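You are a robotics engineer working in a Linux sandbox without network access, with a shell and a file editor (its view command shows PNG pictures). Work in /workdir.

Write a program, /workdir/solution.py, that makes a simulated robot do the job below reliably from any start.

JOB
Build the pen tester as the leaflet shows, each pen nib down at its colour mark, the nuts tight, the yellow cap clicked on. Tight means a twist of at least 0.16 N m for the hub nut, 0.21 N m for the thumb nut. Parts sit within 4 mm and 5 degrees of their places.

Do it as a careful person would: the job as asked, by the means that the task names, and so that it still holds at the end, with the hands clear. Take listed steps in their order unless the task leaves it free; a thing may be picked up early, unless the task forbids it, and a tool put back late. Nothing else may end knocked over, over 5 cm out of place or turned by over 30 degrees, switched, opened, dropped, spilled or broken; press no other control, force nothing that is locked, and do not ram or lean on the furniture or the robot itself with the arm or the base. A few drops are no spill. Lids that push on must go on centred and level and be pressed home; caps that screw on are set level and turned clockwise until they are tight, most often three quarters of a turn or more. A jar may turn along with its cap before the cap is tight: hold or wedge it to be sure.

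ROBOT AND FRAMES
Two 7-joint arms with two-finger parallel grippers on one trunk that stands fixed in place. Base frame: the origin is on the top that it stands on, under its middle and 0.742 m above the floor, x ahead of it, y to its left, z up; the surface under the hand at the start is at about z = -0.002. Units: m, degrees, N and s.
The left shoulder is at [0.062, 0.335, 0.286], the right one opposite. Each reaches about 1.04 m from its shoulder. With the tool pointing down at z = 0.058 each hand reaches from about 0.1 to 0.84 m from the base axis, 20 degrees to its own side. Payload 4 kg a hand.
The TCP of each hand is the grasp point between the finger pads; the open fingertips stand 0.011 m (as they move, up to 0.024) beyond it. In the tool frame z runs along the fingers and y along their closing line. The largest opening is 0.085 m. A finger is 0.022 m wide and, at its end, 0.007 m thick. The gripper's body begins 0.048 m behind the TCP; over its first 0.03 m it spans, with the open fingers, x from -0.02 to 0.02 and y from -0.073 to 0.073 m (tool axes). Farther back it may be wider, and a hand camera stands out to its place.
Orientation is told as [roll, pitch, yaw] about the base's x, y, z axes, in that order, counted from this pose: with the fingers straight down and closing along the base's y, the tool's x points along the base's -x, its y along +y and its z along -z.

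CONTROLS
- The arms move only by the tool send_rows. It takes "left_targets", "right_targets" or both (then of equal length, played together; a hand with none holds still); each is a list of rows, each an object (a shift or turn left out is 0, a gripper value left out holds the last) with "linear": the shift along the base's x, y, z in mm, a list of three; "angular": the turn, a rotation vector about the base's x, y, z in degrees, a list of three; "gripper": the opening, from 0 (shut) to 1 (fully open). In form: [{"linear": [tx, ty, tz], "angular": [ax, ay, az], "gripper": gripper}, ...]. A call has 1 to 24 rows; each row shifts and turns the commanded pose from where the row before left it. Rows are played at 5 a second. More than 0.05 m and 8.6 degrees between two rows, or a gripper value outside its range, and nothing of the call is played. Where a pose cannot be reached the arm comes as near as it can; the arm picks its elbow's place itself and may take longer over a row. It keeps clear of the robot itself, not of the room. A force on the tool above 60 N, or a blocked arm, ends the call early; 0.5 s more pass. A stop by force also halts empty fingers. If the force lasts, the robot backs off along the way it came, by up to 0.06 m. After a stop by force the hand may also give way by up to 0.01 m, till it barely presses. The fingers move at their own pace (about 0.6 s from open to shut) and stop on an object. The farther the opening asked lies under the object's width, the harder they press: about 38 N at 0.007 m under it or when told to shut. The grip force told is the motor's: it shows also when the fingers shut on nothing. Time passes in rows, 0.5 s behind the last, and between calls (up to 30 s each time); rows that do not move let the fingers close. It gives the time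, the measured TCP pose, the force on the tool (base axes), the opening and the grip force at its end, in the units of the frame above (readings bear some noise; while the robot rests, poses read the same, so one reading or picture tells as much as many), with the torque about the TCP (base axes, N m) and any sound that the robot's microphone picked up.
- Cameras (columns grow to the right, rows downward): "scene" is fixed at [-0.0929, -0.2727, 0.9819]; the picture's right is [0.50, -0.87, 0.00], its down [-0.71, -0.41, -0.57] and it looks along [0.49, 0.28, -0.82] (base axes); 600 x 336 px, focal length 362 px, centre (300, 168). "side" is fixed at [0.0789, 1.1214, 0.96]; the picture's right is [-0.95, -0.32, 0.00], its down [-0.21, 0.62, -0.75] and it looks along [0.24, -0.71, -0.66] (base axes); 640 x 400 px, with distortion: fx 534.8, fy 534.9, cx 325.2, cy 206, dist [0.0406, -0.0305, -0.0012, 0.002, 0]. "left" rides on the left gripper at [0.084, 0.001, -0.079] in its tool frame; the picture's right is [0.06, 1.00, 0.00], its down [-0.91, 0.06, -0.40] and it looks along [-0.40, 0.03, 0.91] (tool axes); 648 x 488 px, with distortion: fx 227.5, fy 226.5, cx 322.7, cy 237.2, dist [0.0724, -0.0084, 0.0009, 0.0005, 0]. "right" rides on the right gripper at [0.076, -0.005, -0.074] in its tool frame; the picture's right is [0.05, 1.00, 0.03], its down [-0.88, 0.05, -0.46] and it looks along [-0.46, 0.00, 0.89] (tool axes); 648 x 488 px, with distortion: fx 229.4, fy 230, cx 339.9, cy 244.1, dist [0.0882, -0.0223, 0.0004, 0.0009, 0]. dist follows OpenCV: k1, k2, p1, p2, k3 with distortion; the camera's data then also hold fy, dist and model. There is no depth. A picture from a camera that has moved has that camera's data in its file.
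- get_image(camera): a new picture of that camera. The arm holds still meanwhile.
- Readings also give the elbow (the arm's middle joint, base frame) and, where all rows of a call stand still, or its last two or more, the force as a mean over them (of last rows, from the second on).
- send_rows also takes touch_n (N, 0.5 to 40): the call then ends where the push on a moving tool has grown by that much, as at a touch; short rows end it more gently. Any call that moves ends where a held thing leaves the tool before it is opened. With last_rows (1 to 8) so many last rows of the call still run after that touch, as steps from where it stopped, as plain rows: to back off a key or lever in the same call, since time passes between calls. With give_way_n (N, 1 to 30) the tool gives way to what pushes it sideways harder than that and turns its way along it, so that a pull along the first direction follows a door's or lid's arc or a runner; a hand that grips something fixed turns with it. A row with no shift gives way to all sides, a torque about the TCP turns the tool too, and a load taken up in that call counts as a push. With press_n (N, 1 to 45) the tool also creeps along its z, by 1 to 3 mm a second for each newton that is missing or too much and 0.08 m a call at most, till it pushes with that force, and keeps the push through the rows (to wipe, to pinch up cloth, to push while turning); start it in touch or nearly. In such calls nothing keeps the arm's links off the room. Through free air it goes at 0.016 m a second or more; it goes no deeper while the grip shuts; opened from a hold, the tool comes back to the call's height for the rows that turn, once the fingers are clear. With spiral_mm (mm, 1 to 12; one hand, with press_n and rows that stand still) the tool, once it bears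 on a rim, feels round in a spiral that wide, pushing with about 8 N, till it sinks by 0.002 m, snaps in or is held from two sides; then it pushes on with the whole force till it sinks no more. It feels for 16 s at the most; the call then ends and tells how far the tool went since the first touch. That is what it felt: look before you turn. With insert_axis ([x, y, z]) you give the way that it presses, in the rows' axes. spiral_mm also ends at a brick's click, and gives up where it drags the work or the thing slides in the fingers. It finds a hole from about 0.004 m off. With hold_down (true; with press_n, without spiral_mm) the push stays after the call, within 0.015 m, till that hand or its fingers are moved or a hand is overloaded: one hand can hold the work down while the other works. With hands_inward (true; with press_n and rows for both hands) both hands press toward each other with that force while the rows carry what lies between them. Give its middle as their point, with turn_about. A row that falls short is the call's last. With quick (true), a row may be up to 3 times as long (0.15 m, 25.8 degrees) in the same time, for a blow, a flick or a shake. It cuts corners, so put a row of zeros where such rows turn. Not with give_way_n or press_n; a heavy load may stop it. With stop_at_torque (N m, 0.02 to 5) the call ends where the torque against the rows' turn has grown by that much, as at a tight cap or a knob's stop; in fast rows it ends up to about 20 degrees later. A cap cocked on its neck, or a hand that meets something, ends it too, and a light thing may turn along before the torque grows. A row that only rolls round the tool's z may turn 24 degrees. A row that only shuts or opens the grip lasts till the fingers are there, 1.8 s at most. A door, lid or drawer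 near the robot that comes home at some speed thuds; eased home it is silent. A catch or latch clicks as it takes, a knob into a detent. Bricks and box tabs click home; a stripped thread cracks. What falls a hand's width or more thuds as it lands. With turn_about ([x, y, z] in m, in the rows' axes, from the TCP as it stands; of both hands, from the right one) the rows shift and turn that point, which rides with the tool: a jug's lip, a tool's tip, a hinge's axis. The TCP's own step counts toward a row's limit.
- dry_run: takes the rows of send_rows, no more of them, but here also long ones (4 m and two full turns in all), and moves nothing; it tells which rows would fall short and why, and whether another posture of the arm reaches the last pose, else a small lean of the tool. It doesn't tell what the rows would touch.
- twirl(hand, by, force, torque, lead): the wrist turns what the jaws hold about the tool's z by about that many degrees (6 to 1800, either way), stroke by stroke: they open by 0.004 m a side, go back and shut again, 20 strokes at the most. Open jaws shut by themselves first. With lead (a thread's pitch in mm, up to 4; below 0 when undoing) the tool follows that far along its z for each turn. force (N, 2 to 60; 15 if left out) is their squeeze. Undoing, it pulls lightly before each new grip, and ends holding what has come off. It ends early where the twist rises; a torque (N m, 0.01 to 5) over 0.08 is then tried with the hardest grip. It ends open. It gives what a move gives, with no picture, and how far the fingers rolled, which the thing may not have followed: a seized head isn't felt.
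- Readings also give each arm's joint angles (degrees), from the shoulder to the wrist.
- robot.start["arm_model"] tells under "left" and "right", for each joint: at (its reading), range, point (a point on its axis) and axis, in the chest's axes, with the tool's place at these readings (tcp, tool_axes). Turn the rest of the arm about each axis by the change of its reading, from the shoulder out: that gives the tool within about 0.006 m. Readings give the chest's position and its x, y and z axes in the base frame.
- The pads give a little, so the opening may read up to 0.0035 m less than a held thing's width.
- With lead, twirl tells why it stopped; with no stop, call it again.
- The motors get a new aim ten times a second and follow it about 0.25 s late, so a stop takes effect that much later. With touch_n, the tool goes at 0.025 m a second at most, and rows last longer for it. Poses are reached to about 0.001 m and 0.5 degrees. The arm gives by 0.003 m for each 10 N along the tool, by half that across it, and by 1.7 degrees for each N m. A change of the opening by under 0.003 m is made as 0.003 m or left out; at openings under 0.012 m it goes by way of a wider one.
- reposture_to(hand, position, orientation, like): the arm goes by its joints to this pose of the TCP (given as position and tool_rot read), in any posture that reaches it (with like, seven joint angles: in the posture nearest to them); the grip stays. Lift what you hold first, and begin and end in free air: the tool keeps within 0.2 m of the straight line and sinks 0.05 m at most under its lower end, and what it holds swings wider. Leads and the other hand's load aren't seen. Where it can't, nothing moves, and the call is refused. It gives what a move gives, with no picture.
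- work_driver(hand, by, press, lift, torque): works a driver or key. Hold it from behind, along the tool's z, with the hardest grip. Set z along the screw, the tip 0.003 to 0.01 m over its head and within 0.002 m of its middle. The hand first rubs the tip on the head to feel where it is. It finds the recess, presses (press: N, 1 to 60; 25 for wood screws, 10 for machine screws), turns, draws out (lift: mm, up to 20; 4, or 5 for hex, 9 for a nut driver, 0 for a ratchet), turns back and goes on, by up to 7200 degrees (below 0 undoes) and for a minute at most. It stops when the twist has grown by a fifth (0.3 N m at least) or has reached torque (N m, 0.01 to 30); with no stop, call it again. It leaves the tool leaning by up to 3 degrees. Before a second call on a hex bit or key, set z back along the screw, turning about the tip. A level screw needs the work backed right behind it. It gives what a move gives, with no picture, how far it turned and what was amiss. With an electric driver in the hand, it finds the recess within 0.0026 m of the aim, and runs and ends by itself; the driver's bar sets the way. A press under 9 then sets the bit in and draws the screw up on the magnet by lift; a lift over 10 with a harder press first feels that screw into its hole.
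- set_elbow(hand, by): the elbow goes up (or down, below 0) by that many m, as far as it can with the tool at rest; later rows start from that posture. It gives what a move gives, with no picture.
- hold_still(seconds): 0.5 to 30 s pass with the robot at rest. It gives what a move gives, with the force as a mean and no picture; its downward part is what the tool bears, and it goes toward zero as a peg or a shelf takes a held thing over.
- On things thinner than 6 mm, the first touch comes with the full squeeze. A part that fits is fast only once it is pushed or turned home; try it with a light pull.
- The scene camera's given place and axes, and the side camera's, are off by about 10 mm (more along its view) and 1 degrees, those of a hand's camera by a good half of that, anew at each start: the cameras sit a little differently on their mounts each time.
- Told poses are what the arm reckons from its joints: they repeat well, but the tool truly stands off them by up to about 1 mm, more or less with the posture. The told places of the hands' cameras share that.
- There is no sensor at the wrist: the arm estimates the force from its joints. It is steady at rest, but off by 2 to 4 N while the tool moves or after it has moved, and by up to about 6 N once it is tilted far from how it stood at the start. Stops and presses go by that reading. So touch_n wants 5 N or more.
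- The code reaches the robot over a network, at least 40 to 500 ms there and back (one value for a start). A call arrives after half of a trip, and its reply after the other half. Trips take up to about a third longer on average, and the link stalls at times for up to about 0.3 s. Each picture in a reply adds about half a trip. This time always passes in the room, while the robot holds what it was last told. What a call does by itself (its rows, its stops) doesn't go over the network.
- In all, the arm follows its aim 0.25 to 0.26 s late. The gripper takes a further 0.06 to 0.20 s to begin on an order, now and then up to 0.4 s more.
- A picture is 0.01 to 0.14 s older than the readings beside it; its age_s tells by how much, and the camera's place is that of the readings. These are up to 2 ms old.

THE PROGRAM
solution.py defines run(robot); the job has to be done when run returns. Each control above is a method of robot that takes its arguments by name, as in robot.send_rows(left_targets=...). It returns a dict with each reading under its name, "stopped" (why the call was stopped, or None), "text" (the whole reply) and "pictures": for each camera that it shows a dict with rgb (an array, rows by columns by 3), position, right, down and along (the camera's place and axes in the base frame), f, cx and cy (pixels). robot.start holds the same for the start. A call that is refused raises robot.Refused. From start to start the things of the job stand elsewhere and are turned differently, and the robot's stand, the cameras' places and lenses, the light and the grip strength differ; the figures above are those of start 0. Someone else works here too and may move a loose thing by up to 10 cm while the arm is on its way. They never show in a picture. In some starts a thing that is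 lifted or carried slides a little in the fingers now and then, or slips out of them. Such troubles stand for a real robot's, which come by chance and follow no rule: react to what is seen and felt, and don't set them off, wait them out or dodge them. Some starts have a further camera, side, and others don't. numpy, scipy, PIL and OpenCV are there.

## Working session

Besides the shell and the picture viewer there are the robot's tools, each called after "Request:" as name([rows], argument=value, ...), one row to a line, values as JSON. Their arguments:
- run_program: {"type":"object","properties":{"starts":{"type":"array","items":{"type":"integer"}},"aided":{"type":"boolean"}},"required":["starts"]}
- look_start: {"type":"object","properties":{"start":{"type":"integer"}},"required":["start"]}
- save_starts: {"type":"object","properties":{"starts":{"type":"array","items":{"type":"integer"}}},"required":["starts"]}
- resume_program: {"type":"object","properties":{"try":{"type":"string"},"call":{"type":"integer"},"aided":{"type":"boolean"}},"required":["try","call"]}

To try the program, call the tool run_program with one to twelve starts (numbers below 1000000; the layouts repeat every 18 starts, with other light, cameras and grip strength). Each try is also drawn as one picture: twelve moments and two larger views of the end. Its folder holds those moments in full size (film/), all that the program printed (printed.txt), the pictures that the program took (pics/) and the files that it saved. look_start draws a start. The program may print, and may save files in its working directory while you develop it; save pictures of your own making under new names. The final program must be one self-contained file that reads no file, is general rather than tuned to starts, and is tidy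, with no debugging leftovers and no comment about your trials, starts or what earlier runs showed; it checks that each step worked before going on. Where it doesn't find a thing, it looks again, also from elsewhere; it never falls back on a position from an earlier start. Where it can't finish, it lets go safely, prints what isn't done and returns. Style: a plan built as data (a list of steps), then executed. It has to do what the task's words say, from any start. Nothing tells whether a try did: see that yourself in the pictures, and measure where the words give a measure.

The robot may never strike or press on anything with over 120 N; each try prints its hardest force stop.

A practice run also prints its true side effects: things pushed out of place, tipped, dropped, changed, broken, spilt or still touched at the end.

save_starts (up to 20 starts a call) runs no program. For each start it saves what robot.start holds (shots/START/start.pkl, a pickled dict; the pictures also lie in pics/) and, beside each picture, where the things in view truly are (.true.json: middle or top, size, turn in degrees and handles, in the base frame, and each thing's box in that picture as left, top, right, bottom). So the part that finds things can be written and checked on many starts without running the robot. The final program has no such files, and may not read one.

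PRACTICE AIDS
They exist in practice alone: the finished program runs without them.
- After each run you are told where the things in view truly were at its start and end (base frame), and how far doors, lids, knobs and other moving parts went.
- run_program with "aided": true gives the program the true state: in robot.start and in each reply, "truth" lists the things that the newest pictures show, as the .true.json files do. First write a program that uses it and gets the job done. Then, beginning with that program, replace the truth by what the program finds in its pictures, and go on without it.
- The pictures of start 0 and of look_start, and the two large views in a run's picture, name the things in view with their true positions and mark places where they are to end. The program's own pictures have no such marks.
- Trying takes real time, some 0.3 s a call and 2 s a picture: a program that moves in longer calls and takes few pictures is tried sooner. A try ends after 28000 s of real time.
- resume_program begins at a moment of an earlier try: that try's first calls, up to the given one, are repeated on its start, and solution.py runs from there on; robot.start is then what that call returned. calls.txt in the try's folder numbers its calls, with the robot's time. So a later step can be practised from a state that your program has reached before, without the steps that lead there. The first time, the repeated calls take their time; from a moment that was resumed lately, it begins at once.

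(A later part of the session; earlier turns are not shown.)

```bash
cd /workdir && wc -l src/*.py && cat src/30_arm.py
```

```text
    84 src/00_head.py
   176 src/10_geometry.py
   281 src/20_vision.py
   246 src/30_arm.py
   299 src/35_part.py
   186 src/40_bench.py
   154 src/45_search.py
   148 src/50_crew.py
   215 src/55_handling.py
   255 src/60_builder.py
    41 src/70_plan.py
    97 src/dev.py
  2182 total
# ---------------------------------------------------------------------------
# Moving one arm
# ---------------------------------------------------------------------------

class Setback(Exception):
    """An action did not work; the step may be tried again."""


class Impasse(Setback):
    """Something stands in the job's way that another try will hardly mend."""


class Refusal(Setback):
    """The robot refused a call, and nothing moved."""


def straight(a, b, step=0.015, turn=6.0):
    """Poses on the straight way from a (left out) to b."""
    way = np.array(b, float) - a
    way[3] = wrap(way[3])
    count = max(1, math.ceil(max(np.linalg.norm(way[:3]) / step, np.linalg.norm(way[3:]) / turn)))
    return a + np.linspace(0, 1, count + 1)[1:, None] * way


def to_polar(hand, pose):
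    """A pose as seen from the shoulder: bearing, radius, height, the wrist's twist and tilt."""
    out = pose[:3] - SHOULDER[hand]
    twist = wrap(pose[3] - bearing(out) - 180)
    joint = -SIDE[hand] * posture(hand, pose)[0][6]
    return np.array([bearing(out), np.hypot(*out[:2]), pose[2], joint + wrap(twist - joint), pose[4]])


def from_polar(hand, polar):
    poses = np.array(polar, float)
    poses[..., 3] = wrap(poses[..., 3] + poses[..., 0] + 180)
    poses[..., :2] = (SHOULDER[hand] + poses[..., 1:2] * heading(poses[..., 0]))[..., :2]
    return poses


def swing(hand, stops, fineness=1):
    """Poses through the given polar stops, close enough together to be played as rows."""
    poses = []
    for a, b in itertools.pairwise(np.array(stops, float)):
        way = b - a
        length = math.hypot(math.radians(way[0]) * max(a[1], b[1]), way[1], way[2])
        turn = max(math.hypot(way[0] + way[3], way[4]), abs(way[0]), abs(way[3]))
        count = max(not poses, math.ceil(fineness * max(length / 0.035, turn / 8.0) - 1e-6))
        poses.append(from_polar(hand, a + np.linspace(0, 1, count + 1)[1:, None] * way))
    return np.concatenate(poses)


class Way:
    """The search for a route of one arm from one pose to another."""

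    SPAN = np.array([40, 0.2, 0.2, 90, 25])

    def __init__(self, hand, start, goal, balls, solids):
        self.hand, self.balls, self.solids, self.ends = hand, balls, solids, np.array([start, goal])
        self.first, self.last = to_polar(hand, start), to_polar(hand, goal)
        self.end_gaps = clearance(*arm_balls(hand, self.ends, balls), solids)
        self.least_slack = min(0.0, posture(hand, self.ends)[3].min()) - 1.0

    def clear(self, stops, share):
        """Whether the stops can be passed with that share of the travel gap, or less near a tight end."""
        poses = swing(self.hand, stops, 3)
        if posture(self.hand, poses)[3].min() < self.least_slack:
            return False
        away = np.linalg.norm((poses[:, None] - self.ends)[..., :3], axis=-1)
        near_ends = self.end_gaps - (1 - 0.8 * share) * np.abs(self.end_gaps) + 0.1 * share * away - 0.0005
        gaps = clearance(*arm_balls(self.hand, poses, self.balls), self.solids, TRAVEL_GAP)
        return (gaps >= np.minimum(share * TRAVEL_GAP, near_ends.min(1))).all()

    def plain(self, lowest):
        """The lowest clear route that goes up, across at `lowest` or higher, and down."""
        for share, height in itertools.product((1.0, 0.5), np.arange(lowest, max(0.47, lowest + 0.01), 0.03)):
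            up, over = (np.array([*p[:2], max(p[2], height), *p[3:]]) for p in (self.first, self.last))
            vias = [[], [[*up[:3], *over[3:]]], [[*over[:3], *up[3:]]]]
            vias += [[[p[0], radius, *p[2:4], 0] for p in (up, over)] for radius in (0.3, 0.42) if share < 1]
            for via in vias:
                if self.clear(stops := [self.first, up, *via, over, self.last], share):
                    return swing(self.hand, stops)
        return None

    def winding(self):
        """A route out of tight corners, from two random trees that grow toward each other."""
        rng, trees = np.random.default_rng(0), ([[self.first]], [[self.last]])

        def nearest(tree, stop):
            return tree[np.linalg.norm(([path[-1] for path in tree] - stop) / self.SPAN, axis=1).argmin()]

        for side in 800 * (0, 1):
            aim = rng.uniform(np.minimum(self.first, self.last) - self.SPAN,
                              np.maximum(self.first, self.last) + self.SPAN)
            path = nearest(trees[side], aim)
            way = unit((aim - path[-1]) / self.SPAN * (rng.random(5) < 0.6))
            stop = path[-1] + self.SPAN * way * rng.uniform(0.05, 0.6)
            if self.clear([path[-1], stop], 0.5):
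                trees[side].append([*path, stop])
                rest = nearest(trees[1 - side], stop)
                if self.clear([stop, rest[-1]], 0.5):
                    return swing(self.hand, self.shortened([*path, stop, *rest[::-1]][::1 - 2 * side]))
        return None

    def shortened(self, stops):
        if len(stops) < 3:
            return stops
        skip = next((n for n in range(len(stops) - 1, 1, -1) if self.clear([stops[0], stops[n]], 0.5)), 1)
        return [stops[0], *self.shortened(stops[skip:])]


class Arm:
    """One arm. `pose` is where it was last told to be, `held` the part in its fingers, in the tool frame."""

    def __init__(self, robot, hand):
        self.robot, self.hand, self.reply = robot, hand, robot.start
        self.camera_fix, self.table_tone = np.zeros(6), np.zeros(3, np.float32)
        self.held, self.heard = None, []
        self.resync()

    def read(self, name):
        return np.array(self.reply[f"{self.hand}_{name}"], float)

    @property
    def position(self):
        return self.read("position")

    @property
    def axes(self):
        return Rotation.from_euler("xyz", self.read("tool_rot"), degrees=True).as_matrix() @ TOOL_DOWN

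    @property
    def opening(self):
        return float(self.read("grip_width"))

    def balls(self):
        return np.concatenate([hand_balls(self.opening), *([self.held.balls()] if self.held else [])])

    def to_room(self, part):
        return part.put(self.position + self.axes @ part.top, self.axes @ part.axes)

    def to_tool(self, part):
        return part.put((part.top - self.position) @ self.axes, self.axes.T @ part.axes)

    def spans(self, width):
        """Whether the fingers stand as they do on a part of that width."""
        return -0.0045 < self.opening - width < 0.003

    def resync(self):
        """Take the measured pose for the commanded one, as after a call that stopped by itself."""
        _, tilt, yaw = self.read("tool_rot")
        self.pose, self.aim_axes = np.array([*self.position, yaw, tilt]), self.axes

    def call(self, name, **arguments):
        try:
            self.reply = getattr(self.robot, name)(**arguments)
        except self.robot.Refused as refusal:
            raise Refusal(f"{name} was refused: {refusal}") from None
        self.heard.append(str(self.reply.get("heard")))
        if self.held and self.opening < self.held.width - 0.005:
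            self.resync()
            raise Setback(f"the {self.held.kind} slipped out of the fingers")

    def send(self, rows, **options):
        self.call("send_rows", **{f"{self.hand}_targets": rows}, **options)

    def rows_to(self, poses):
        """Rows in whole tenths of a millimetre, which is as finely as the robot takes them."""
        places = (1000 * np.concatenate([self.pose[None, :3], poses[:, :3]])).round(1)
        rows, aim = [], Rotation.from_matrix(self.aim_axes)
        for shift, axes in zip(np.diff(places, axis=0), tool_axes(poses)):
            turn = (Rotation.from_matrix(axes) * aim.inv()).as_rotvec(degrees=True).round(2)
            aim = Rotation.from_rotvec(turn, degrees=True) * aim
            rows.append({"linear": shift.round(1).tolist(), "angular": turn.tolist()})
        return rows

    def play(self, poses, opening=None, **options):
        """Go through the poses. False if the arm was stopped or fell short."""
        for first in range(0, len(poses), 24):
            part = poses[first:first + 24]
            rows = self.rows_to(part)
            if opening is not None and first == 0:
                rows[0]["gripper"] = min(1.0, opening / FULL_OPENING)
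            self.send(rows, **options)
            if not self.arrived(part[-1]):
                return False
        return True

    def arrived(self, pose):
        if self.reply["stopped"] or np.linalg.norm(self.position - pose[:3]) > 0.006:
            self.resync()
            return False
        self.pose, self.aim_axes = pose.copy(), tool_axes(pose)
        return True

    def line(self, pose, step=0.015, **options):
        return self.play(straight(self.pose, pose, step), **options)

    def glide(self, pose, step=0.01):
        """Go straight to a pose in free air, where the measured pose shows what is commanded."""
        self.line(pose, step)
        self.resync()

    def set_opening(self, opening):
        self.send([{"gripper": min(1.0, opening / FULL_OPENING)}])

    def press(self, force, **options):
        self.send([{}] * 5, press_n=force, insert_axis=[0.0, 0.0, -1.0], **options)
        self.resync()

    def let_go(self, width):
        self.held = None
        self.set_opening(max(self.opening + 0.004, width + 0.01))
        self.glide(backed(self.pose, APPROACH))

    def raise_elbow(self, solids, leeway):
        """Turning swings the elbow out. Past the leeway, put it back up if the hand has room to sway meanwhile."""
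        (joints, elbow, _, slack), now = posture(self.hand, self.pose), self.read("joint angles")
        if slack <= 0 or (np.abs(joints - now).max() < 30 and np.linalg.norm(elbow - self.read("elbow")) < leeway):
            return
        gaps = clearance(*swayed_balls(self.hand, self.pose, now, self.balls()), solids)
        if gaps.min() > np.clip(0.7 * gaps[0], 0.007, 0.015):
            with contextlib.suppress(Refusal):
                self.call("reposture_to", hand=self.hand, position=self.pose[:3].tolist(), like=joints.tolist(),
                          orientation=[0.0, float(self.pose[4]), float(wrap(self.pose[3]))])
                if not self.arrived(self.pose):
                    raise Setback("the arm was stopped on its way")

    def follow(self, route, solids, opening=None):
        """Go along a route in legs so short that the elbow cannot stray into anything."""
        route = np.array([self.pose, *route])
        room = elbow_room(self.hand, route, solids)
        turns = np.abs(wrap(np.diff(posture(self.hand, route)[0][:, [0, 6]], axis=0))).sum(1).cumsum()
        legs = math.ceil(ELBOW_STRAY * turns[-1] / (0.7 * room) + 1e-6)
        for leg in filter(len, np.split(route, 1 + np.searchsorted(turns, np.arange(1, legs) * turns[-1] / legs))):
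            self.raise_elbow(solids, room - ELBOW_STRAY * turns[-1] / legs)
            if not self.play(leg, opening):
                raise Setback("the arm was stopped on its way")
            if np.linalg.norm(self.position - self.pose[:3]) > 0.002:
                self.resync()
        self.raise_elbow(solids, room)

    def picture(self):
        view = View(self.robot.get_image(camera=self.hand)["pictures"][self.hand], self); view.n = REC.n; return view  # DEV
        return View(self.robot.get_image(camera=self.hand)["pictures"][self.hand], self)
```

```bash
cd /workdir && cat src/00_head.py src/10_geometry.py
```

```text
"""Build the write-out pen tester with a two-armed robot."""
import contextlib
import functools
import itertools
import math
from collections import namedtuple

import cv2
import numpy as np
from scipy import fft
from scipy.optimize import least_squares
from scipy.spatial.transform import Rotation

UP = np.array([0.0, 0.0, 1.0])

# ---------------------------------------------------------------------------
# The kit, in metres at its nominal size; the true size is measured on the base.
# ---------------------------------------------------------------------------

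# body: (radius, depth of its lower end) for each round section from the top down;
# top, bottom: radii of the circles seen on those faces; grip: how far down the fingers go;
# seat: the height of its top over the base once it is fitted; proud: how much higher it rests at first;
# sway: how far it may lean aside there.
Kind = namedtuple("Kind", "body top bottom colour grip seat proud sway", defaults=(0.0, 0.0, 0.0, 0.0))
KINDS = {
    "bearing": Kind(((0.018, 0.012),), (0.018, 0.0061), (0.018, 0.0061), "pale", 0.0095, 0.012),
    "wheel": Kind(((0.020, 0.026),), (0.0151, 0.0054), (0.0151, 0.0054), "black", 0.018, 0.026),
    "plate": Kind(((0.016, 0.0185), (0.090, 0.024)), (0.0157, 0.0059), (0.090,), "pale", 0.015, 0.036),
    "cap": Kind(((0.009, 0.016),), (0.0078,), (0.009, 0.0045), "yellow", 0.011, 0.0432, 0.0018),
    "hub nut": Kind(((0.0158, 0.014),), (0.0158, 0.005), (0.0158, 0.005), "red", 0.0105, 0.050, 0.0075),
    "pillar": Kind(((0.012, 0.075),), (0.0119, 0.0061), (0.0119, 0.0061), "pale", 0.026, 0.075),
    "bridge": Kind(((0.022, 0.012),), (), (), "pale", 0.0095, 0.087),
    "thumb nut": Kind(((0.0148, 0.014),), (0.0147, 0.005), (0.0147, 0.005), "black", 0.0105, 0.101, 0.0075),
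    "bush": Kind(((0.015, 0.010), (0.011, 0.034)), (0.0146, 0.009), (0.0105, 0.0085), "pale", 0.008, 0.097),
    "pen": Kind(((0.0079, 0.1075), (0.006, 0.124), (0.003, 0.138)), (0.0072,), (), "pale", 0.026, 0.156, 0.0, 0.004),
    "weight": Kind(((0.014, 0.024),), (0.0131,), (0.014, 0.009), "yellow", 0.018, 0.1655, 0.0, 0.006),
    "shaft": Kind(((0.004, 0.008),), (0.0029,), (), "pale"),
    "stud": Kind(((0.004, 0.0155),), (0.0029,), (), "pale"),
    "hub": Kind(((0.016, 0.002),), (0.0157, 0.0059), (), "pale"),
    "hole": Kind(((0.0119, 0.002),), (0.0119,), (), "pale"),
}
# Further circles that show from above: (radius, depth).
LEDGES = {"plate": ((0.090, 0.0185),), "pen": ((0.0079, 0.0053),), "shaft": ((0.004, 0.0012),),
          "stud": ((0.004, 0.0012), (0.005, 0.0155))}
# The depths of lines that run round a part's side.
BANDS = {"bearing": (0.0046, 0.0074)}
PEN_COLOURS = ("green", "blue", "red")
BARREL = (0.005, 0.104)  # the depths between which a pen shows its colour
BASE_SIZE = np.array([0.2987, 0.1987, 0.035])
# Pins on the base, whose y runs toward the leaflet: x, y and the tip's height over the base.
PINS = {"spindle": (0.0, 0.0, 0.0487), "shaft": (0.0862, -0.0698, 0.0359),
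        "left stud": (-0.125, 0.0, 0.1003), "right stud": (0.125, 0.0, 0.1003)}
RACK_HALVES = ((0.088, 0.023, 0.052), (0.112, 0.012, 0.007))
RACK_FLOOR = 0.0045
THREAD_PITCH = 0.00125
TIGHT_TORQUE = {"hub nut": 0.16, "thumb nut": 0.21}
AMPLE_TORQUE = 0.42
BRIDGE_LENGTH = 0.286
BRIDGE_HOLES = ((-0.125, 0.0059), (-0.078, 0.0119), (-0.040, 0.0119), (0.059, 0.0119), (0.125, 0.0059))

# The robot (m, degrees).
SIDE = {"left": 1.0, "right": -1.0}
SHOULDER = {hand: np.array([0.06, 0.33 * side, 0.2856]) for hand, side in SIDE.items()}
UPPER_ARM, FOREARM, WRIST_TO_TCP, KNUCKLE = 0.4208, 0.3143, 0.3095, 0.0571
JOINT_LOW = np.array([-165, -120, -90, 22, -88, -112, -168])
JOINT_HIGH = np.array([165, 120, 90, 143.5, 88, 114, 168])
ELBOW_STRAY = 0.00135  # how far the elbow swings out for each degree that the arm or the hand turns
FULL_OPENING = 0.085
TOOL_DOWN = np.diag([-1.0, 1.0, -1.0])
CAMERA = np.array([0.08, 0.0, -0.077])
PAD = 0.011
TRAVEL_GAP = 0.025
APPROACH = 0.04
HOVER = 0.012
PLAY = 0.014

TONES = np.array([[1 / 3, 1, 0.5], [1 / 3, -1, 0.5], [1 / 3, 0, -1]], np.float32)
# Brightness, redness and yellowness against the table.
COLOURS = {"pale": (-0.1, -0.04, -0.12), "black": (-1.1, -0.04, -0.15), "yellow": (-0.4, 0.14, 0.7),
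           "red": (-0.55, 0.62, 0.45), "green": (-0.55, -0.5, 0.0), "blue": (-0.5, -0.15, -0.87),
           "teal": (-0.6, -0.3, -0.45)}
SURE = 0.33  # the likeness over which a part counts as found


# ---------------------------------------------------------------------------
# Geometry. A pose is [x, y, z, yaw, tilt]: the TCP's place, the hand's turn
# about the vertical and its lean about the closing line (camera up if > 0).
# ---------------------------------------------------------------------------

def unit(v):
    return v / np.maximum(np.linalg.norm(v, axis=-1, keepdims=True), 1e-12)


def wrap(degrees):
    return (degrees + 180.0) % 360.0 - 180.0


def heading(degrees):
    a = np.radians(degrees)
    return np.stack([np.cos(a), np.sin(a), np.zeros_like(a)], -1)


def bearing(v):
    return np.degrees(np.arctan2(v[..., 1], v[..., 0]))


def turned(yaw, tilt=0.0):
    return Rotation.from_euler("ZY", [yaw, tilt], degrees=True).as_matrix()


def tool_axes(poses):
    ahead, tilt = heading(poses[..., 3]), np.radians(poses[..., 4:5])
    return np.stack([np.sin(tilt) * UP - np.cos(tilt) * ahead, heading(poses[..., 3] + 90),
                     -np.cos(tilt) * UP - np.sin(tilt) * ahead], -1)


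def pose_for(point, in_tool, yaw, tilt=0.0):
    """The pose(s) that bring a point of the tool frame to a point of the room."""
    yaw, tilt = np.broadcast_arrays(np.asarray(yaw, float), np.asarray(tilt, float))
    poses = np.stack([0 * yaw, 0 * yaw, 0 * yaw, yaw, tilt], -1)
    poses[..., :3] = point - np.einsum("...ij,...j->...i", tool_axes(poses), in_tool)
    return poses


def shifted(poses, by):
    poses = np.array(poses, float)
    poses[..., :3] += by
    return poses


def backed(poses, by):
    """The pose(s) drawn back along the fingers."""
    return shifted(poses, -by * tool_axes(poses)[..., 2])


def tip_depth(opening):
    """How far the fingertips stand beyond the TCP at this opening."""
    return 0.0245 - KNUCKLE + math.sqrt(KNUCKLE ** 2 - (opening / 2 - 0.0055) ** 2)


def posture(hand, poses):
    """Elbow-up joint angles, elbow and wrist places, and degrees left to the joints' ends."""
    axes = tool_axes(poses)
    wrist = poses[..., :3] - WRIST_TO_TCP * axes[..., 2]
    reach = wrist - SHOULDER[hand]
    cosine = ((reach ** 2).sum(-1) - UPPER_ARM ** 2 - FOREARM ** 2) / (2 * UPPER_ARM * FOREARM)
    q4 = np.arccos(np.clip(cosine, -1, 1))
    q2 = (np.arctan2(np.hypot(reach[..., 0], reach[..., 1]), reach[..., 2])
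          - np.arctan2(FOREARM * np.sin(q4), UPPER_ARM + FOREARM * np.cos(q4)))
    out, across = heading(bearing(reach)), heading(bearing(reach) + 90)
    elbow = SHOULDER[hand] + UPPER_ARM * (np.sin(q2)[..., None] * out + np.cos(q2)[..., None] * UP)
    along = unit(wrist - elbow)
    m = np.stack([np.cross(across, along), across, along], -2) @ axes
    flip = np.where(m[..., 0, 2] < 0, -1.0, 1.0)
    q5 = SIDE[hand] * np.arctan2(flip * m[..., 1, 2], flip * m[..., 0, 2])
    q6 = flip * np.arccos(np.clip(m[..., 2, 2], -1, 1))
    q7 = SIDE[hand] * np.arctan2(-flip * m[..., 2, 1], flip * m[..., 2, 0])
    q1 = -SIDE[hand] * np.radians(bearing(reach))
    q = np.degrees(np.stack([q1, q2, 0 * q2, q4, q5, q6, q7], -1))
    return q, elbow, wrist, np.minimum(q - JOINT_LOW, JOINT_HIGH - q).min(-1)


def hand_balls(opening):
    """Balls [x, y, z, radius] in the tool frame that fill the gripper, its camera and the wrist."""
    opening = min(opening, FULL_OPENING)
    inner, tip = opening / 2, tip_depth(opening)
    half = [(x, inner + 0.0035, tip - 0.0035, 0.0037) for x in (-0.008, -0.003, 0.003, 0.008)]
    half += [(x, inner + 0.0063, tip - back, 0.0066)
             for x in (-0.0055, 0.0055) for back in (0.011, 0.020, 0.029, 0.038)]
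    for x in (-0.006, 0.006):
        half += [(x, inner + 0.021, tip - 0.050, 0.011), (1.7 * x, inner + 0.004, tip - 0.052, 0.010)]
    half += [(0, inner / 2 + 0.040, tip - 0.072, 0.015), (0, 0.056, tip - 0.093, 0.016),
             (0, 0.018, -0.069, 0.021), (-0.044, 0.008, -0.097, 0.017), (0.060, 0.028, -0.152, 0.023)]
    middle = [(0, 0, -back, 0.042) for back in (0.12, 0.16, 0.20, 0.25)]
    middle += [(0, 0, -0.305, 0.056), (0.081, 0, -0.099, 0.026), (0.055, 0, -0.116, 0.012)]
    return np.array(half + [(x, -y, z, r) for x, y, z, r in half] + middle)


def arm_balls(hand, poses, balls):
    """Centres (pose, ball, 3) and radii of the tool's balls and of the arm's links."""
    poses = np.atleast_2d(poses)
    _, elbow, wrist, _ = posture(hand, poses)
    along = np.linspace(0, 0.24, 5)[:, None]
    centres = [poses[:, None, :3] + balls[:, :3] @ tool_axes(poses).transpose(0, 2, 1)]
    centres += [elbow[:, None] + along * unit(end - elbow)[:, None] for end in (wrist, SHOULDER[hand])]
    return np.concatenate(centres, 1), np.concatenate([balls[:, 3], np.tile(np.linspace(0.1, 0.058, 5), 2)])


def swayed_balls(hand, pose, joints, balls):
    """Centres and radii of the tool's balls while the joints go from these angles to the pose's elbow-up ones."""
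    side = SIDE[hand]
    q = np.linspace(joints, posture(hand, pose)[0], 21) * [-side, 1, side, 1, side, 1, side]
    upper = Rotation.from_euler("ZY", q[:, :2], degrees=True)
    fore = upper * Rotation.from_euler("ZY", q[:, 2:4], degrees=True)
    tool = fore * Rotation.from_euler("ZYZ", q[:, 4:] + [0, 0, 180], degrees=True)
    path = upper.apply(UPPER_ARM * UP) + fore.apply(FOREARM * UP) + tool.apply(WRIST_TO_TCP * UP)
    path += pose[:3] - np.linspace(path[0], path[-1], len(path))
    return path[:, None] + balls[:, :3] @ tool.inv().as_matrix(), balls[:, 3]


class Solid:
    """A box whose upright edges are rounded by `radius`; with no width it is a cylinder."""

    def __init__(self, centre, half, radius=0.0, axes=None):
        self.centre, self.half, self.radius = np.array(centre, float), np.array(half, float), radius
        self.axes = np.eye(3) if axes is None else axes

    @classmethod
    def rod(cls, a, b, radius):
        a, b = np.array(a, float), np.array(b, float)
        axes = turned(bearing(b - a), math.degrees(math.acos(np.clip(unit(b - a)[2], -1, 1))))
        return cls((a + b) / 2, (0, 0, np.linalg.norm(b - a) / 2), radius, axes)

    def distance(self, points):
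        q = np.abs((points - self.centre) @ self.axes) - self.half
        side = (np.hypot(np.maximum(q[..., 0], 0), np.maximum(q[..., 1], 0))
                + np.minimum(np.maximum(q[..., 0], q[..., 1]), 0) - self.radius)
        return (np.hypot(np.maximum(side, 0), np.maximum(q[..., 2], 0))
                + np.minimum(np.maximum(side, q[..., 2]), 0))

    @property
    def ceiling(self):
        return self.centre[2] + np.abs(self.axes[2]) @ self.half + self.radius * np.hypot(*self.axes[2, :2])


def clearance(centres, radii, solids, far=0.08):
    """The least gap between each row of balls and the solids, `far` at the most."""
    gap = np.full(centres.shape[:-2], far)
    flat = centres.reshape(-1, *centres.shape[-2:])
    middle = flat.mean(0)
    spread = np.linalg.norm(flat - middle, axis=-1).max(0) + radii
    for solid in solids:
        near = solid.distance(middle) - spread < far
        if near.any():
            gap = np.minimum(gap, (solid.distance(centres[..., near, :]) - radii[near]).min(-1))
    return gap


def elbow_room(hand, poses, solids):
    """How far the elbow may stray at any of these poses."""
    elbows = posture(hand, poses)[1]
    return np.clip(min([np.inf, *(solid.distance(elbows).min() for solid in solids)]) - 0.07, 0.04, 0.2)


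def waiting_arm(hand):
    """About where the upper arm stands while its hand waits at the side."""
    return Solid.rod(SHOULDER[hand] + 0.04 * UP, SHOULDER[hand] + [0, -0.1 * SIDE[hand], 0.45], 0.06)


def stand_solids():
    """The robot's own fixed parts: the mast and the two arms' feet."""
    solids = [Solid.rod((0, 0, -0.01), (0, 0, 0.05), 0.054), Solid.rod((0, 0, 0.05), (0, 0, 0.09), 0.046),
              Solid((-0.02, 0, 0.103), (0.087, 0.025, 0.019), 0.006),
              Solid.rod((0, 0, 0.1), (-0.15, 0, 0.73), 0.02), Solid.rod((-0.13, 0, 0.73), (-0.13, 0, 1.1), 0.09)]
    for x, y, z in SHOULDER.values():
        solids += [Solid.rod((x, y, 0), (x, y, z + 0.05), 0.052), Solid((x, y, 0), (0.053, 0.053, 0.004)),
                   Solid((x - 0.04, y, 0.06), (0.025, 0.03, 0.06))]
    return solids
```

```bash
cd /workdir && cat src/50_crew.py src/55_handling.py; cat cl.sh; ./cl.sh runs/024_start98 160 182 260
```

```text
# ---------------------------------------------------------------------------
# Both arms at the bench: getting about and looking
# ---------------------------------------------------------------------------

def effort(hand, start, poses):
    """Roughly the seconds that the arm needs to get to each pose."""
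    return np.abs(posture(hand, poses)[0] - posture(hand, start)[0]).max(-1) / 40


class Crew:
    """The two arms. One works while the other waits out of its way."""

    def __init__(self, robot):
        self.arms = sorted((Arm(robot, hand) for hand in SIDE), key=lambda arm: SIDE[arm.hand] * arm.pose[1])
        self.active, self.bench, self.headroom, self.tries, self.dead_ends = None, None, 0.0, 0, []

    def variety(self, shape):
        """Random extra costs, by which a repeated step is done in another way."""
        return np.random.default_rng(self.tries).uniform(0, min(self.tries, 3), shape)

    def other(self, arm):
        return self.arms[arm is self.arms[0]]

    def body(self, arm):
        elbow, wrist = arm.read("elbow"), backed(arm.pose, WRIST_TO_TCP)[:3]
        return [Solid.rod(SHOULDER[arm.hand], elbow, 0.065), Solid.rod(elbow, wrist, 0.07),
                Solid.rod(backed(arm.pose, 0.37)[:3], backed(arm.pose, -0.03)[:3], 0.11)]

    def room(self, *left_out):
        """What an arm keeps away from; the headroom is left over the whole table for parts that are not yet found."""
        return self.bench.solids(*left_out) + [self.bench.ground(self.headroom)]

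    def use(self, arm):
        """Make room for this arm by drawing the other one back to its own side."""
        idle = self.other(arm)
        if self.active is not arm:
            twist = np.clip(to_polar(idle.hand, idle.pose)[3], -100, 100)
            rests = from_polar(idle.hand, [(SIDE[idle.hand] * out, radius, 0.37, turn, 0)
                                           for out in (75, 100, 50, 125, 25, 0, -20)
                                           for turn in (twist, 0) for radius in (0.25, 0.22)])
            self.travel(idle, rests[self.gaps(idle, rests, idle.balls(), self.room()) > 0.045])
        self.active = arm

    def gaps(self, arm, poses, balls, solids):
        """The clearance at each pose, or -1 where the joints cannot take it."""
        gaps = np.full(len(poses), -1.0)
        able = posture(arm.hand, poses)[3] > 0
        if able.any():
            solids = [*solids, waiting_arm(self.other(arm).hand)]
            gaps[able] = clearance(*arm_balls(arm.hand, poses[able], balls), solids)
        return gaps

    def travel(self, arm, goals, opening=None):
        """Go to the first of these poses that has a clear route."""
        body = self.body(self.other(arm))
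        solids = self.room() + body
        balls = arm.balls() if opening is None else np.concatenate([arm.balls(), hand_balls(opening)])
        free = (goal for goal in goals if clearance(*arm_balls(arm.hand, goal, balls), body)[0] > 0)
        ways = [Way(arm.hand, arm.pose, goal, balls, solids) for goal in itertools.islice(free, 6)]
        level = min if arm.held else max
        for route in itertools.chain((way.plain(level(way.ends[:, 2])) for way in ways),
                                     (way.winding() for way in ways[:2])):
            if route is not None:
                return arm.follow(route, solids, opening)
        self.dead_ends += list(goals[:1])
        raise Setback("there is no clear way for the arm")

    def send_either(self, poses, costs, opening):
        """Bring whichever arm suits best to one of the poses, which have a cost for both arms or for each."""
        costs = costs + [np.where(self.gaps(arm, poses, arm.balls(), self.room()) > 0.035,
                                  effort(arm.hand, arm.pose, poses) + 6 * (arm is not self.active), np.inf)
                         for arm in self.arms]
        best = costs.min(1).argmin()
        if np.isinf(costs[best].min()):
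            raise Setback("no hand gets to that place")
        self.use(self.arms[best])
        order = np.argsort(costs[best])[:np.isfinite(costs[best]).sum()]
        self.travel(self.active, poses[order[::3]], opening)
        return self.active

    def look_round(self, station):
        """Pictures from high up near the robot, while each hand turns and nods on the spot."""
        def pose(arm, twist, tilt):
            centre = station * np.array([1, SIDE[arm.hand], 1])
            return pose_for(centre, [0, 0, -0.15], wrap(bearing(centre - SHOULDER[arm.hand]) + 180 + twist), tilt)

        views, ends, self.active = [], {}, None
        for arm in self.arms:
            if arm.pose[2] < 0.35:
                arm.line(shifted(arm.pose, (0.36 - arm.pose[2]) * UP), 0.03)
            twist = to_polar(arm.hand, arm.pose)[3]
            ends[arm] = math.copysign(140, twist)
            stops = np.array([to_polar(arm.hand, on) for on in np.linspace(arm.pose, pose(arm, ends[arm], 0), 5)])
            stops[:, 3] = np.linspace(twist, ends[arm], 5)
            arm.follow(swing(arm.hand, stops), [])
        for arm in self.arms:
            views.append(arm.picture())
            for twist, tilt in zip(np.linspace(ends[arm], -ends[arm], 7)[1:], (24, -12, 24, -12, 24, 0)):
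                arm.follow(swing(arm.hand, [to_polar(arm.hand, p) for p in (arm.pose, pose(arm, twist, tilt))]), [])
                views.append(arm.picture())
        return views

    def look_at(self, point, distance, side=UP, earlier=()):
        """A picture of the point from about that far and that side, from elsewhere than the earlier views."""
        yaws, tilts = (a.ravel() for a in np.meshgrid(np.arange(0, 360, 15), (-30, -15, 0, 15, 30, 45)))
        poses = np.concatenate([pose_for(point, CAMERA + far * distance * turned(0, off)[:, 2], yaws, tilts)
                                for off in (5, -15) for far in (1.0, 1.3)])
        eyes = poses[:, :3] + tool_axes(poses) @ CAMERA
        cost = 8 * np.linalg.norm(unit(eyes - point) - unit(side), axis=1) + 20 * np.linalg.norm(eyes - point, axis=1)
        for view in earlier:
            cost += 20 * np.maximum(0, 0.5 - np.linalg.norm(eyes - view.eye, axis=1) / distance)
        cost += 20 * hidden(eyes, point, [s for s in self.bench.solids() if s.distance(point) > 0.002])
        return self.send_either(poses, cost, FULL_OPENING).picture()

    def peek(self, arm, pose, part, opening=None):
        """A picture of the part from nearly above, with the hand near the pose and turned as it is there."""
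        shifts = np.array(list(itertools.product(np.arange(0, 0.21, 0.02), (0, -0.03, 0.03, -0.07, 0.07),
                                                 (0.005, 0.03, 0.06, 0.1))))
        poses = np.concatenate([shifted(np.tile([*pose[:4], tilt], (len(shifts), 1)), shifts @ turned(pose[3]).T)
                                for tilt in (pose[4], pose[4] / 3)])
        axes, points = tool_axes(poses), part.spots()
        eyes, in_tool = poses[:, :3] + axes @ CAMERA, (points - poses[:, None, :3]) @ axes
        in_hand = [Solid((0, 0, -0.03), (0.014, 0.07, 0.056)), *(arm.held.solids(0.005) if arm.held else ())]
        unseen = (hidden(eyes[:, None], points, self.bench.solids(part)) | hidden(CAMERA, in_tool, in_hand)
                  | (unit(in_tool - CAMERA) @ turned(0, -25)[:, 2] < 0.78))
        gaps = self.gaps(arm, poses, hand_balls(opening) if opening else arm.balls(), self.room())
        cost = (3 * unseen.mean(1) + np.linalg.norm(unit(eyes - part.middle) - UP, axis=1)
                + 4 * np.linalg.norm(poses[:, :3] - pose[:3], axis=1) + 0.01 * np.abs(poses[:, 4] - pose[4])
                + 0.003 / np.maximum(gaps, 0.001))
        self.travel(arm, poses[gaps > 0.002][np.argsort(cost[gaps > 0.002])], opening)
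        return arm.picture()

    def tour(self, cells, distance, earlier=()):
        """Pictures that show each of the cells from close by, and from elsewhere than the earlier ones."""
        views = []
        while len(cells):
            arm = self.active or self.arms[1]
            crowd = (np.linalg.norm(cells[:, None] - cells, axis=-1) < 0.5 * distance).sum(1)
            far = np.linalg.norm((cells - arm.pose[:3])[:, :2], axis=1) + (SIDE[arm.hand] * cells[:, 1] < 0)
            target = cells[np.argmax(crowd / (0.2 + far) ** 3)]
            seen = np.linalg.norm(cells - target, axis=1) < 0.25 * distance
            with contextlib.suppress(Setback):
                view = self.look_at(target, distance, earlier=[*earlier, *views])
                views.append(view)
                seen |= (view.shows(cells) & ~hidden(view.eye, cells, self.bench.solids())
                         & (np.linalg.norm(cells - view.eye, axis=1) < 1.4 * distance))
            cells = cells[~seen]
        return views
# ---------------------------------------------------------------------------
# Picking parts up and putting them down
# ---------------------------------------------------------------------------

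# A part goes from `start` to `goal` in one grip; `first` and `last` number the hand's poses there.
Move = namedtuple("Move", "arm grip start first goal last")


class Handler(Crew):
    """The crew at work on single parts."""

    move = None

    def strain(self, arm, part, poses, width):
        """How awkward it is to grip or release the part at each pose; infinite where it cannot be done."""
        stations = np.array([poses, backed(poses, APPROACH / 2), backed(poses, APPROACH),
                             shifted(poses, self.bench.rise(part) * UP)])
        slack = posture(arm.hand, stations)[3].min(0)
        tips = poses[:, 2] - np.abs(tool_axes(poses)[:, 2]) @ [PAD, 0, tip_depth(width)]
        able = (slack > 0) & (np.abs(poses[:, 4] - 15) < 61) & (tips > part.lowest + 0.0012)
        strain = np.full(len(poses), np.inf)
        if able.any():
            centres, radii = arm_balls(arm.hand, stations[:, able].reshape(-1, 5), hand_balls(width + PLAY))
            fingers, solids = radii < 0.007, [*self.room(part), waiting_arm(self.other(arm).hand)]
            free = part.fallen or part.lowest < self.bench.level + 0.003
            floor = part.lowest + 0.0015 if free else part.top[2] - part.shape.grip * part.scale
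            higher = [solid for solid in solids if solid.ceiling > floor]
            gaps = np.minimum(clearance(centres[:, fingers], radii[fingers] - 0.0008, higher, 0.02) * 2,
                              clearance(centres[:, ~fingers], radii[~fingers], solids + part.solids(), 0.04))
            gaps = gaps.reshape(len(stations), -1).min(0)
            shut = hand_balls(width)
            centres, radii = arm_balls(arm.hand, poses[able], shut[shut[:, 3] < 0.007])
            strain[able] = np.where((gaps > 0.002) & (clearance(centres, radii, higher, 0.001) > -0.0004),
                                    0.08 / np.maximum(gaps, 0.002) + 30 / (slack[able] + 3)
                                    + 0.3 * np.abs(poses[able, 4]), np.inf)
        for dead_end in self.dead_ends:
            strain += 40 * (np.abs(wrap(poses - dead_end)) < [0.05, 0.05, 0.2, 25, 15]).all(1)
        return strain

    def strains(self, part, grips):
        """For each grip, the strain on each arm at each of its poses."""
        strains = []
        for width, alike in itertools.groupby(grips, lambda grip: grip.width):
            poses = [part.hand_poses(grip) for grip in alike]
            strain = np.array([self.strain(arm, part, np.concatenate(poses), width) for arm in self.arms])
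            strains += np.split(strain, np.cumsum([len(some) for some in poses])[:-1], axis=1)
        return strains

    def next_move(self, part, seat):
        """The first move of the easiest way to the seat, which may lead over the table for a new grip."""
        starts = [part, part.flipped()] if part.reversible and part.lies else [part]
        cost, move = self.easiest_way(starts, [seat])
        if cost > 60:
            leans = [lean for lean in part.leans(part.fallen or part.kind == "pen") if lean < 180]
            cost, move = self.easiest_way(starts, [seat, *self.bench.rests(part, leans, (part.top + seat.top) / 2)])
        print('   move total', round(cost, 1))  # DEV
        return move

    def easiest_way(self, starts, goals):
        """The cost and the first move of the best way from one of the starts to the first goal, by the others."""
        grips = goals[0].grips()
        looseness = np.array([(1400 * max(0.0, 0.008 - grip.bite())) ** 2 for grip in grips])
        strains = [self.strains(stop, grips) for stop in (*goals, *starts)]
        for strain, grip in zip(strains[0], grips):
            strain[:, 180 - grip.lean > grip.seat_slant] = np.inf
        least = np.array([[strain.min(1, initial=np.inf) for strain in row] for row in strains])
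        hops = (least[:, None] + least[:len(goals)] + looseness[:, None]
                + [20 + 2 * (arm is not self.active) for arm in self.arms])
        to_go = np.array([0.0] + [np.inf] * (len(goals) - 1))
        for _ in range(3):
            to_go = np.minimum(to_go, (hops[:len(goals)].min((2, 3)) + to_go).min(1))
        totals = hops[len(goals):] + to_go[:, None, None] + self.variety(hops.shape[1:])
        if totals.min() == np.inf:
            return np.inf, None
        start, goal, way, hand = np.unravel_index(totals.argmin(), totals.shape)
        arm, grip = self.arms[hand], grips[way]
        taking, leaving = starts[start].hand_poses(grip)[:, None], goals[goal].hand_poses(grip)
        cost = strains[len(goals) + start][way][hand, :, None] + strains[goal][way][hand]
        cost += 0.3 * (effort(arm.hand, arm.pose, taking) + effort(arm.hand, taking, leaving))
        first, last = np.unravel_index(np.argmin(cost + self.variety(cost.shape)), cost.shape)
        return totals.min(), Move(arm, grip, starts[start], first, goals[goal], last)

    def locate(self, part, views, reach, rise=0.0, least=0.22):
        """The part as close pictures show it, up to `reach` aside and `rise` higher or lower; None if they don't."""
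        solids, turn = self.bench.solids(part), 0.05 * (part.lies or part.kind == "bridge")
        seen = part.nudged(views, (reach, reach, rise), solids=solids)
        seen = seen.fitted(views, [0.001, 0.001, rise / 4, 0, 0, turn], solids=solids, reaches=(2, 1.5, 1))
        print('   locate', part.name, (1000 * (seen.top - part.top)).round(1), round(seen.likeness(views, solids), 2))  # DEV
        NOTES.append(('locate', REC.n, part, seen, [v.n for v in views]))  # DEV
        return seen if seen.likeness(views, solids) > least else None

    def pick(self, move):
        arm, grip, bench, self.move = move.arm, move.grip, self.bench, move
        self.use(arm)
        above = backed(move.start.hand_poses(grip)[move.first], APPROACH)
        views = [self.peek(arm, above, move.start, grip.width + PLAY)]
        part = self.locate(move.start, views, 0.005)
        if part:
            bench.take(move.start)
            bench.loose.append(part)
            self.travel(arm, [backed(part.hand_poses(grip)[move.first], APPROACH)])
            views.append(arm.picture())
        still = part and self.locate(part, views[1:], 0.002, least=0.11)
        if not still or np.linalg.norm(np.cross(still.middle - part.middle, unit(views[1].eye - part.middle))) > 0.003:
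            bench.lose(part or move.start)
            raise Setback(f"the {grip.name} is no longer where it was")
        if part.reversed_in(views):
            bench.loose[-1] = part.flipped()
            raise Setback(f"the {part.name} is the other way round")
        arm.line(part.hand_poses(grip)[move.first], 0.005, touch_n=10)
        if np.linalg.norm(arm.to_tool(part).middle - grip.middle) < np.clip(0.4 * grip.bite(), 0.002, 0.004):
            arm.set_opening(0.0)
        if not arm.spans(grip.width):
            bench.lose(part)
            self.dead_ends.append(arm.pose)
            arm.let_go(grip.width)
            raise Setback(f"the fingers did not get hold of the {part.name}")
        bench.take(part)
        arm.held = arm.to_tool(part).moved([0, -arm.to_tool(part).middle[1], 0])
        if not arm.line(shifted(arm.pose, bench.rise(part) * UP), 0.01):
            raise Setback(f"the {part.name} did not come up")

    def roll_clear(self, part):
        """Roll a lying part away from what it rests against, with the closed fingertips. False if they have no room."""
        solids, length, options = self.bench.solids(part), part.sections[0][2], []
        away = max(heading(part.yaw + np.array([-90, 90])),
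                   key=lambda way: clearance(part.core() + 0.025 * way, np.zeros(len(part.core())),
                                             [solid for solid in solids if solid.ceiling > part.lowest + 0.003]))
        leads = np.linspace(-0.006, 0.006, 13)
        for arm, turn, off, lead in itertools.product(self.arms, (0, 180), (0, -0.3, 0.3), leads):
            crest = part.below((0.55 + off) * length) + part.radius * UP
            first = pose_for(crest + lead * away, tip_depth(0) * UP, bearing(away) + turn)
            stroke = np.array([shifted(first, share * 2 * (PAD - 0.002 - lead) * away + height * UP)
                               for share, height in ((0, APPROACH), (0, 0), (1, 0), (1, APPROACH))])
            gap = self.gaps(arm, stroke, hand_balls(0), solids).min()
            if gap > 0.0003:
                options.append((lead + 0.01 * abs(off) - 1.2 * min(gap, 0.002) - 0.01 * gap, arm, stroke))
        if not options:
            return False
        _, arm, stroke = min(options, key=lambda option: option[0])
        self.use(arm)
        self.travel(arm, stroke[:1], 0.0)
        arm.line(shifted(stroke[1], -0.003 * UP), 0.003, touch_n=6)
        arm.press(5)
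        arm.line(shifted(arm.pose, (stroke[2] - stroke[1])[:3]), 0.002, press_n=5)
        arm.resync()
        arm.glide(stroke[3], 0.005)
        rolled = part.moved((stroke[2] - stroke[1])[:3] / 2)
        self.bench.lose(part)
        seen = self.locate(rolled, [self.peek(arm, arm.pose, rolled, 2 * part.radius + PLAY)], 0.008)
        if seen:
            self.bench.missing.pop()
            self.bench.loose.append(seen)
        return True

    def follow_grip(self, arm, view):
        """Take note of how the held part has moved in the fingers."""
        part = arm.to_room(arm.held)
        NOTES.append(('grip', REC.n, part, part, [view.n]))  # DEV
        if part.sunk(view): print('   SLID', round(1000 * part.sunk(view), 1))  # DEV
        part = part.moved(-part.sunk(view) * UP)
        arm.held = arm.to_tool(part.swung(view) if part.kind == "pen" else part)
        print('   grip', true_slide(arm))  # DEV

    def put(self, arm, goal, number, mouth=None):
        """Lower the held part to the goal, centred on the mouth that it goes onto or into, and leave it."""
        def pose(height, aside=0.0):
            return shifted(goal.hand_poses(arm.held)[number], height * UP + aside)

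        def short():
            return arm.to_room(arm.held).middle[2] - goal.middle[2]

        def lower(height, aside=0.0):
            near = pose(rise - 0.009, aside)
            arm.glide(pose(rise - 0.007, aside), 0.004)
            arm.play(np.concatenate([straight(arm.pose, near, 0.002), straight(near, pose(height, aside), 0.004)]),
                     touch_n=8)
            print('   short', round(1000 * short(), 1))  # DEV

        rise = self.bench.rise(goal)
        if mouth:
            view = self.peek(arm, pose(rise), mouth)
            goal = goal.moved((self.locate(mouth, [view], 0.003 + mouth.shape.sway) or mouth).top - mouth.top)
            self.follow_grip(arm, view)
        self.travel(arm, [pose(rise)])
        self.follow_grip(arm, arm.picture())
        if mouth and mouth.shape.sway:
            # Rubbing round on a pen would turn the plate under it, so the part is dabbed on.
            for shift in (0.0, *(0.0015 * heading(np.array([0, 180, 90, 270])))):
                lower(0.001, shift)
                if short() < 0.006:
                    break
                arm.glide(pose(rise, shift))
        else:
            lower(-0.002)
            if mouth and short() > np.clip((rise - HOVER) / 2, 0.0015, 0.004):
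                arm.press(10, spiral_mm=4)
                print('   short', round(1000 * short(), 1))  # DEV
        if mouth and short() > np.clip((rise - HOVER) / 2, 0.0035, 0.008):
            arm.line(pose(short()))
            arm.glide(pose(rise + 0.005), 0.005)
            raise Setback(f"the {goal.name} did not go down to its place")
        arm.let_go(arm.held.width)
        return goal

    def set_aside(self, arm):
        """Put the held part down on the table, or else back where it was taken."""
        part = arm.to_room(arm.held)
        arm.line(shifted(arm.pose, self.bench.rise(part) * UP), 0.01)
        options = [(1e9, self.move.start, self.move.first)]
        for rest in self.bench.rests(part, part.leans(self.move.start.fallen), part.middle):
            strain = self.strain(arm, rest, rest.hand_poses(arm.held), arm.held.width)
            options += [(cost + 20 * np.linalg.norm(rest.top - part.top), rest, n) for n, cost in enumerate(strain)]
        _, rest, number = min(options, key=lambda option: option[0])
        self.bench.loose.append(self.put(arm, rest, number))
#!/bin/bash
# cl.sh run from to : compact calls
awk -v a=$2 -v b=$3 '/^  #/{n=substr($1,2)+0} n>=a&&n<=b' runs/$1/log.txt | grep -v " pic " | sed -E "s/ +/ /g; s/, / /g; s/stopped in row/STOP/; s/\((left|right) hand\): //; s/ t[0-9.]+ / /; s/\[0\.? 0\.? 0\.?\] //" | cut -c1-${4:-230}awk: fatal: cannot open file `runs/runs/024_start98/log.txt' for reading: No such file or directory
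```

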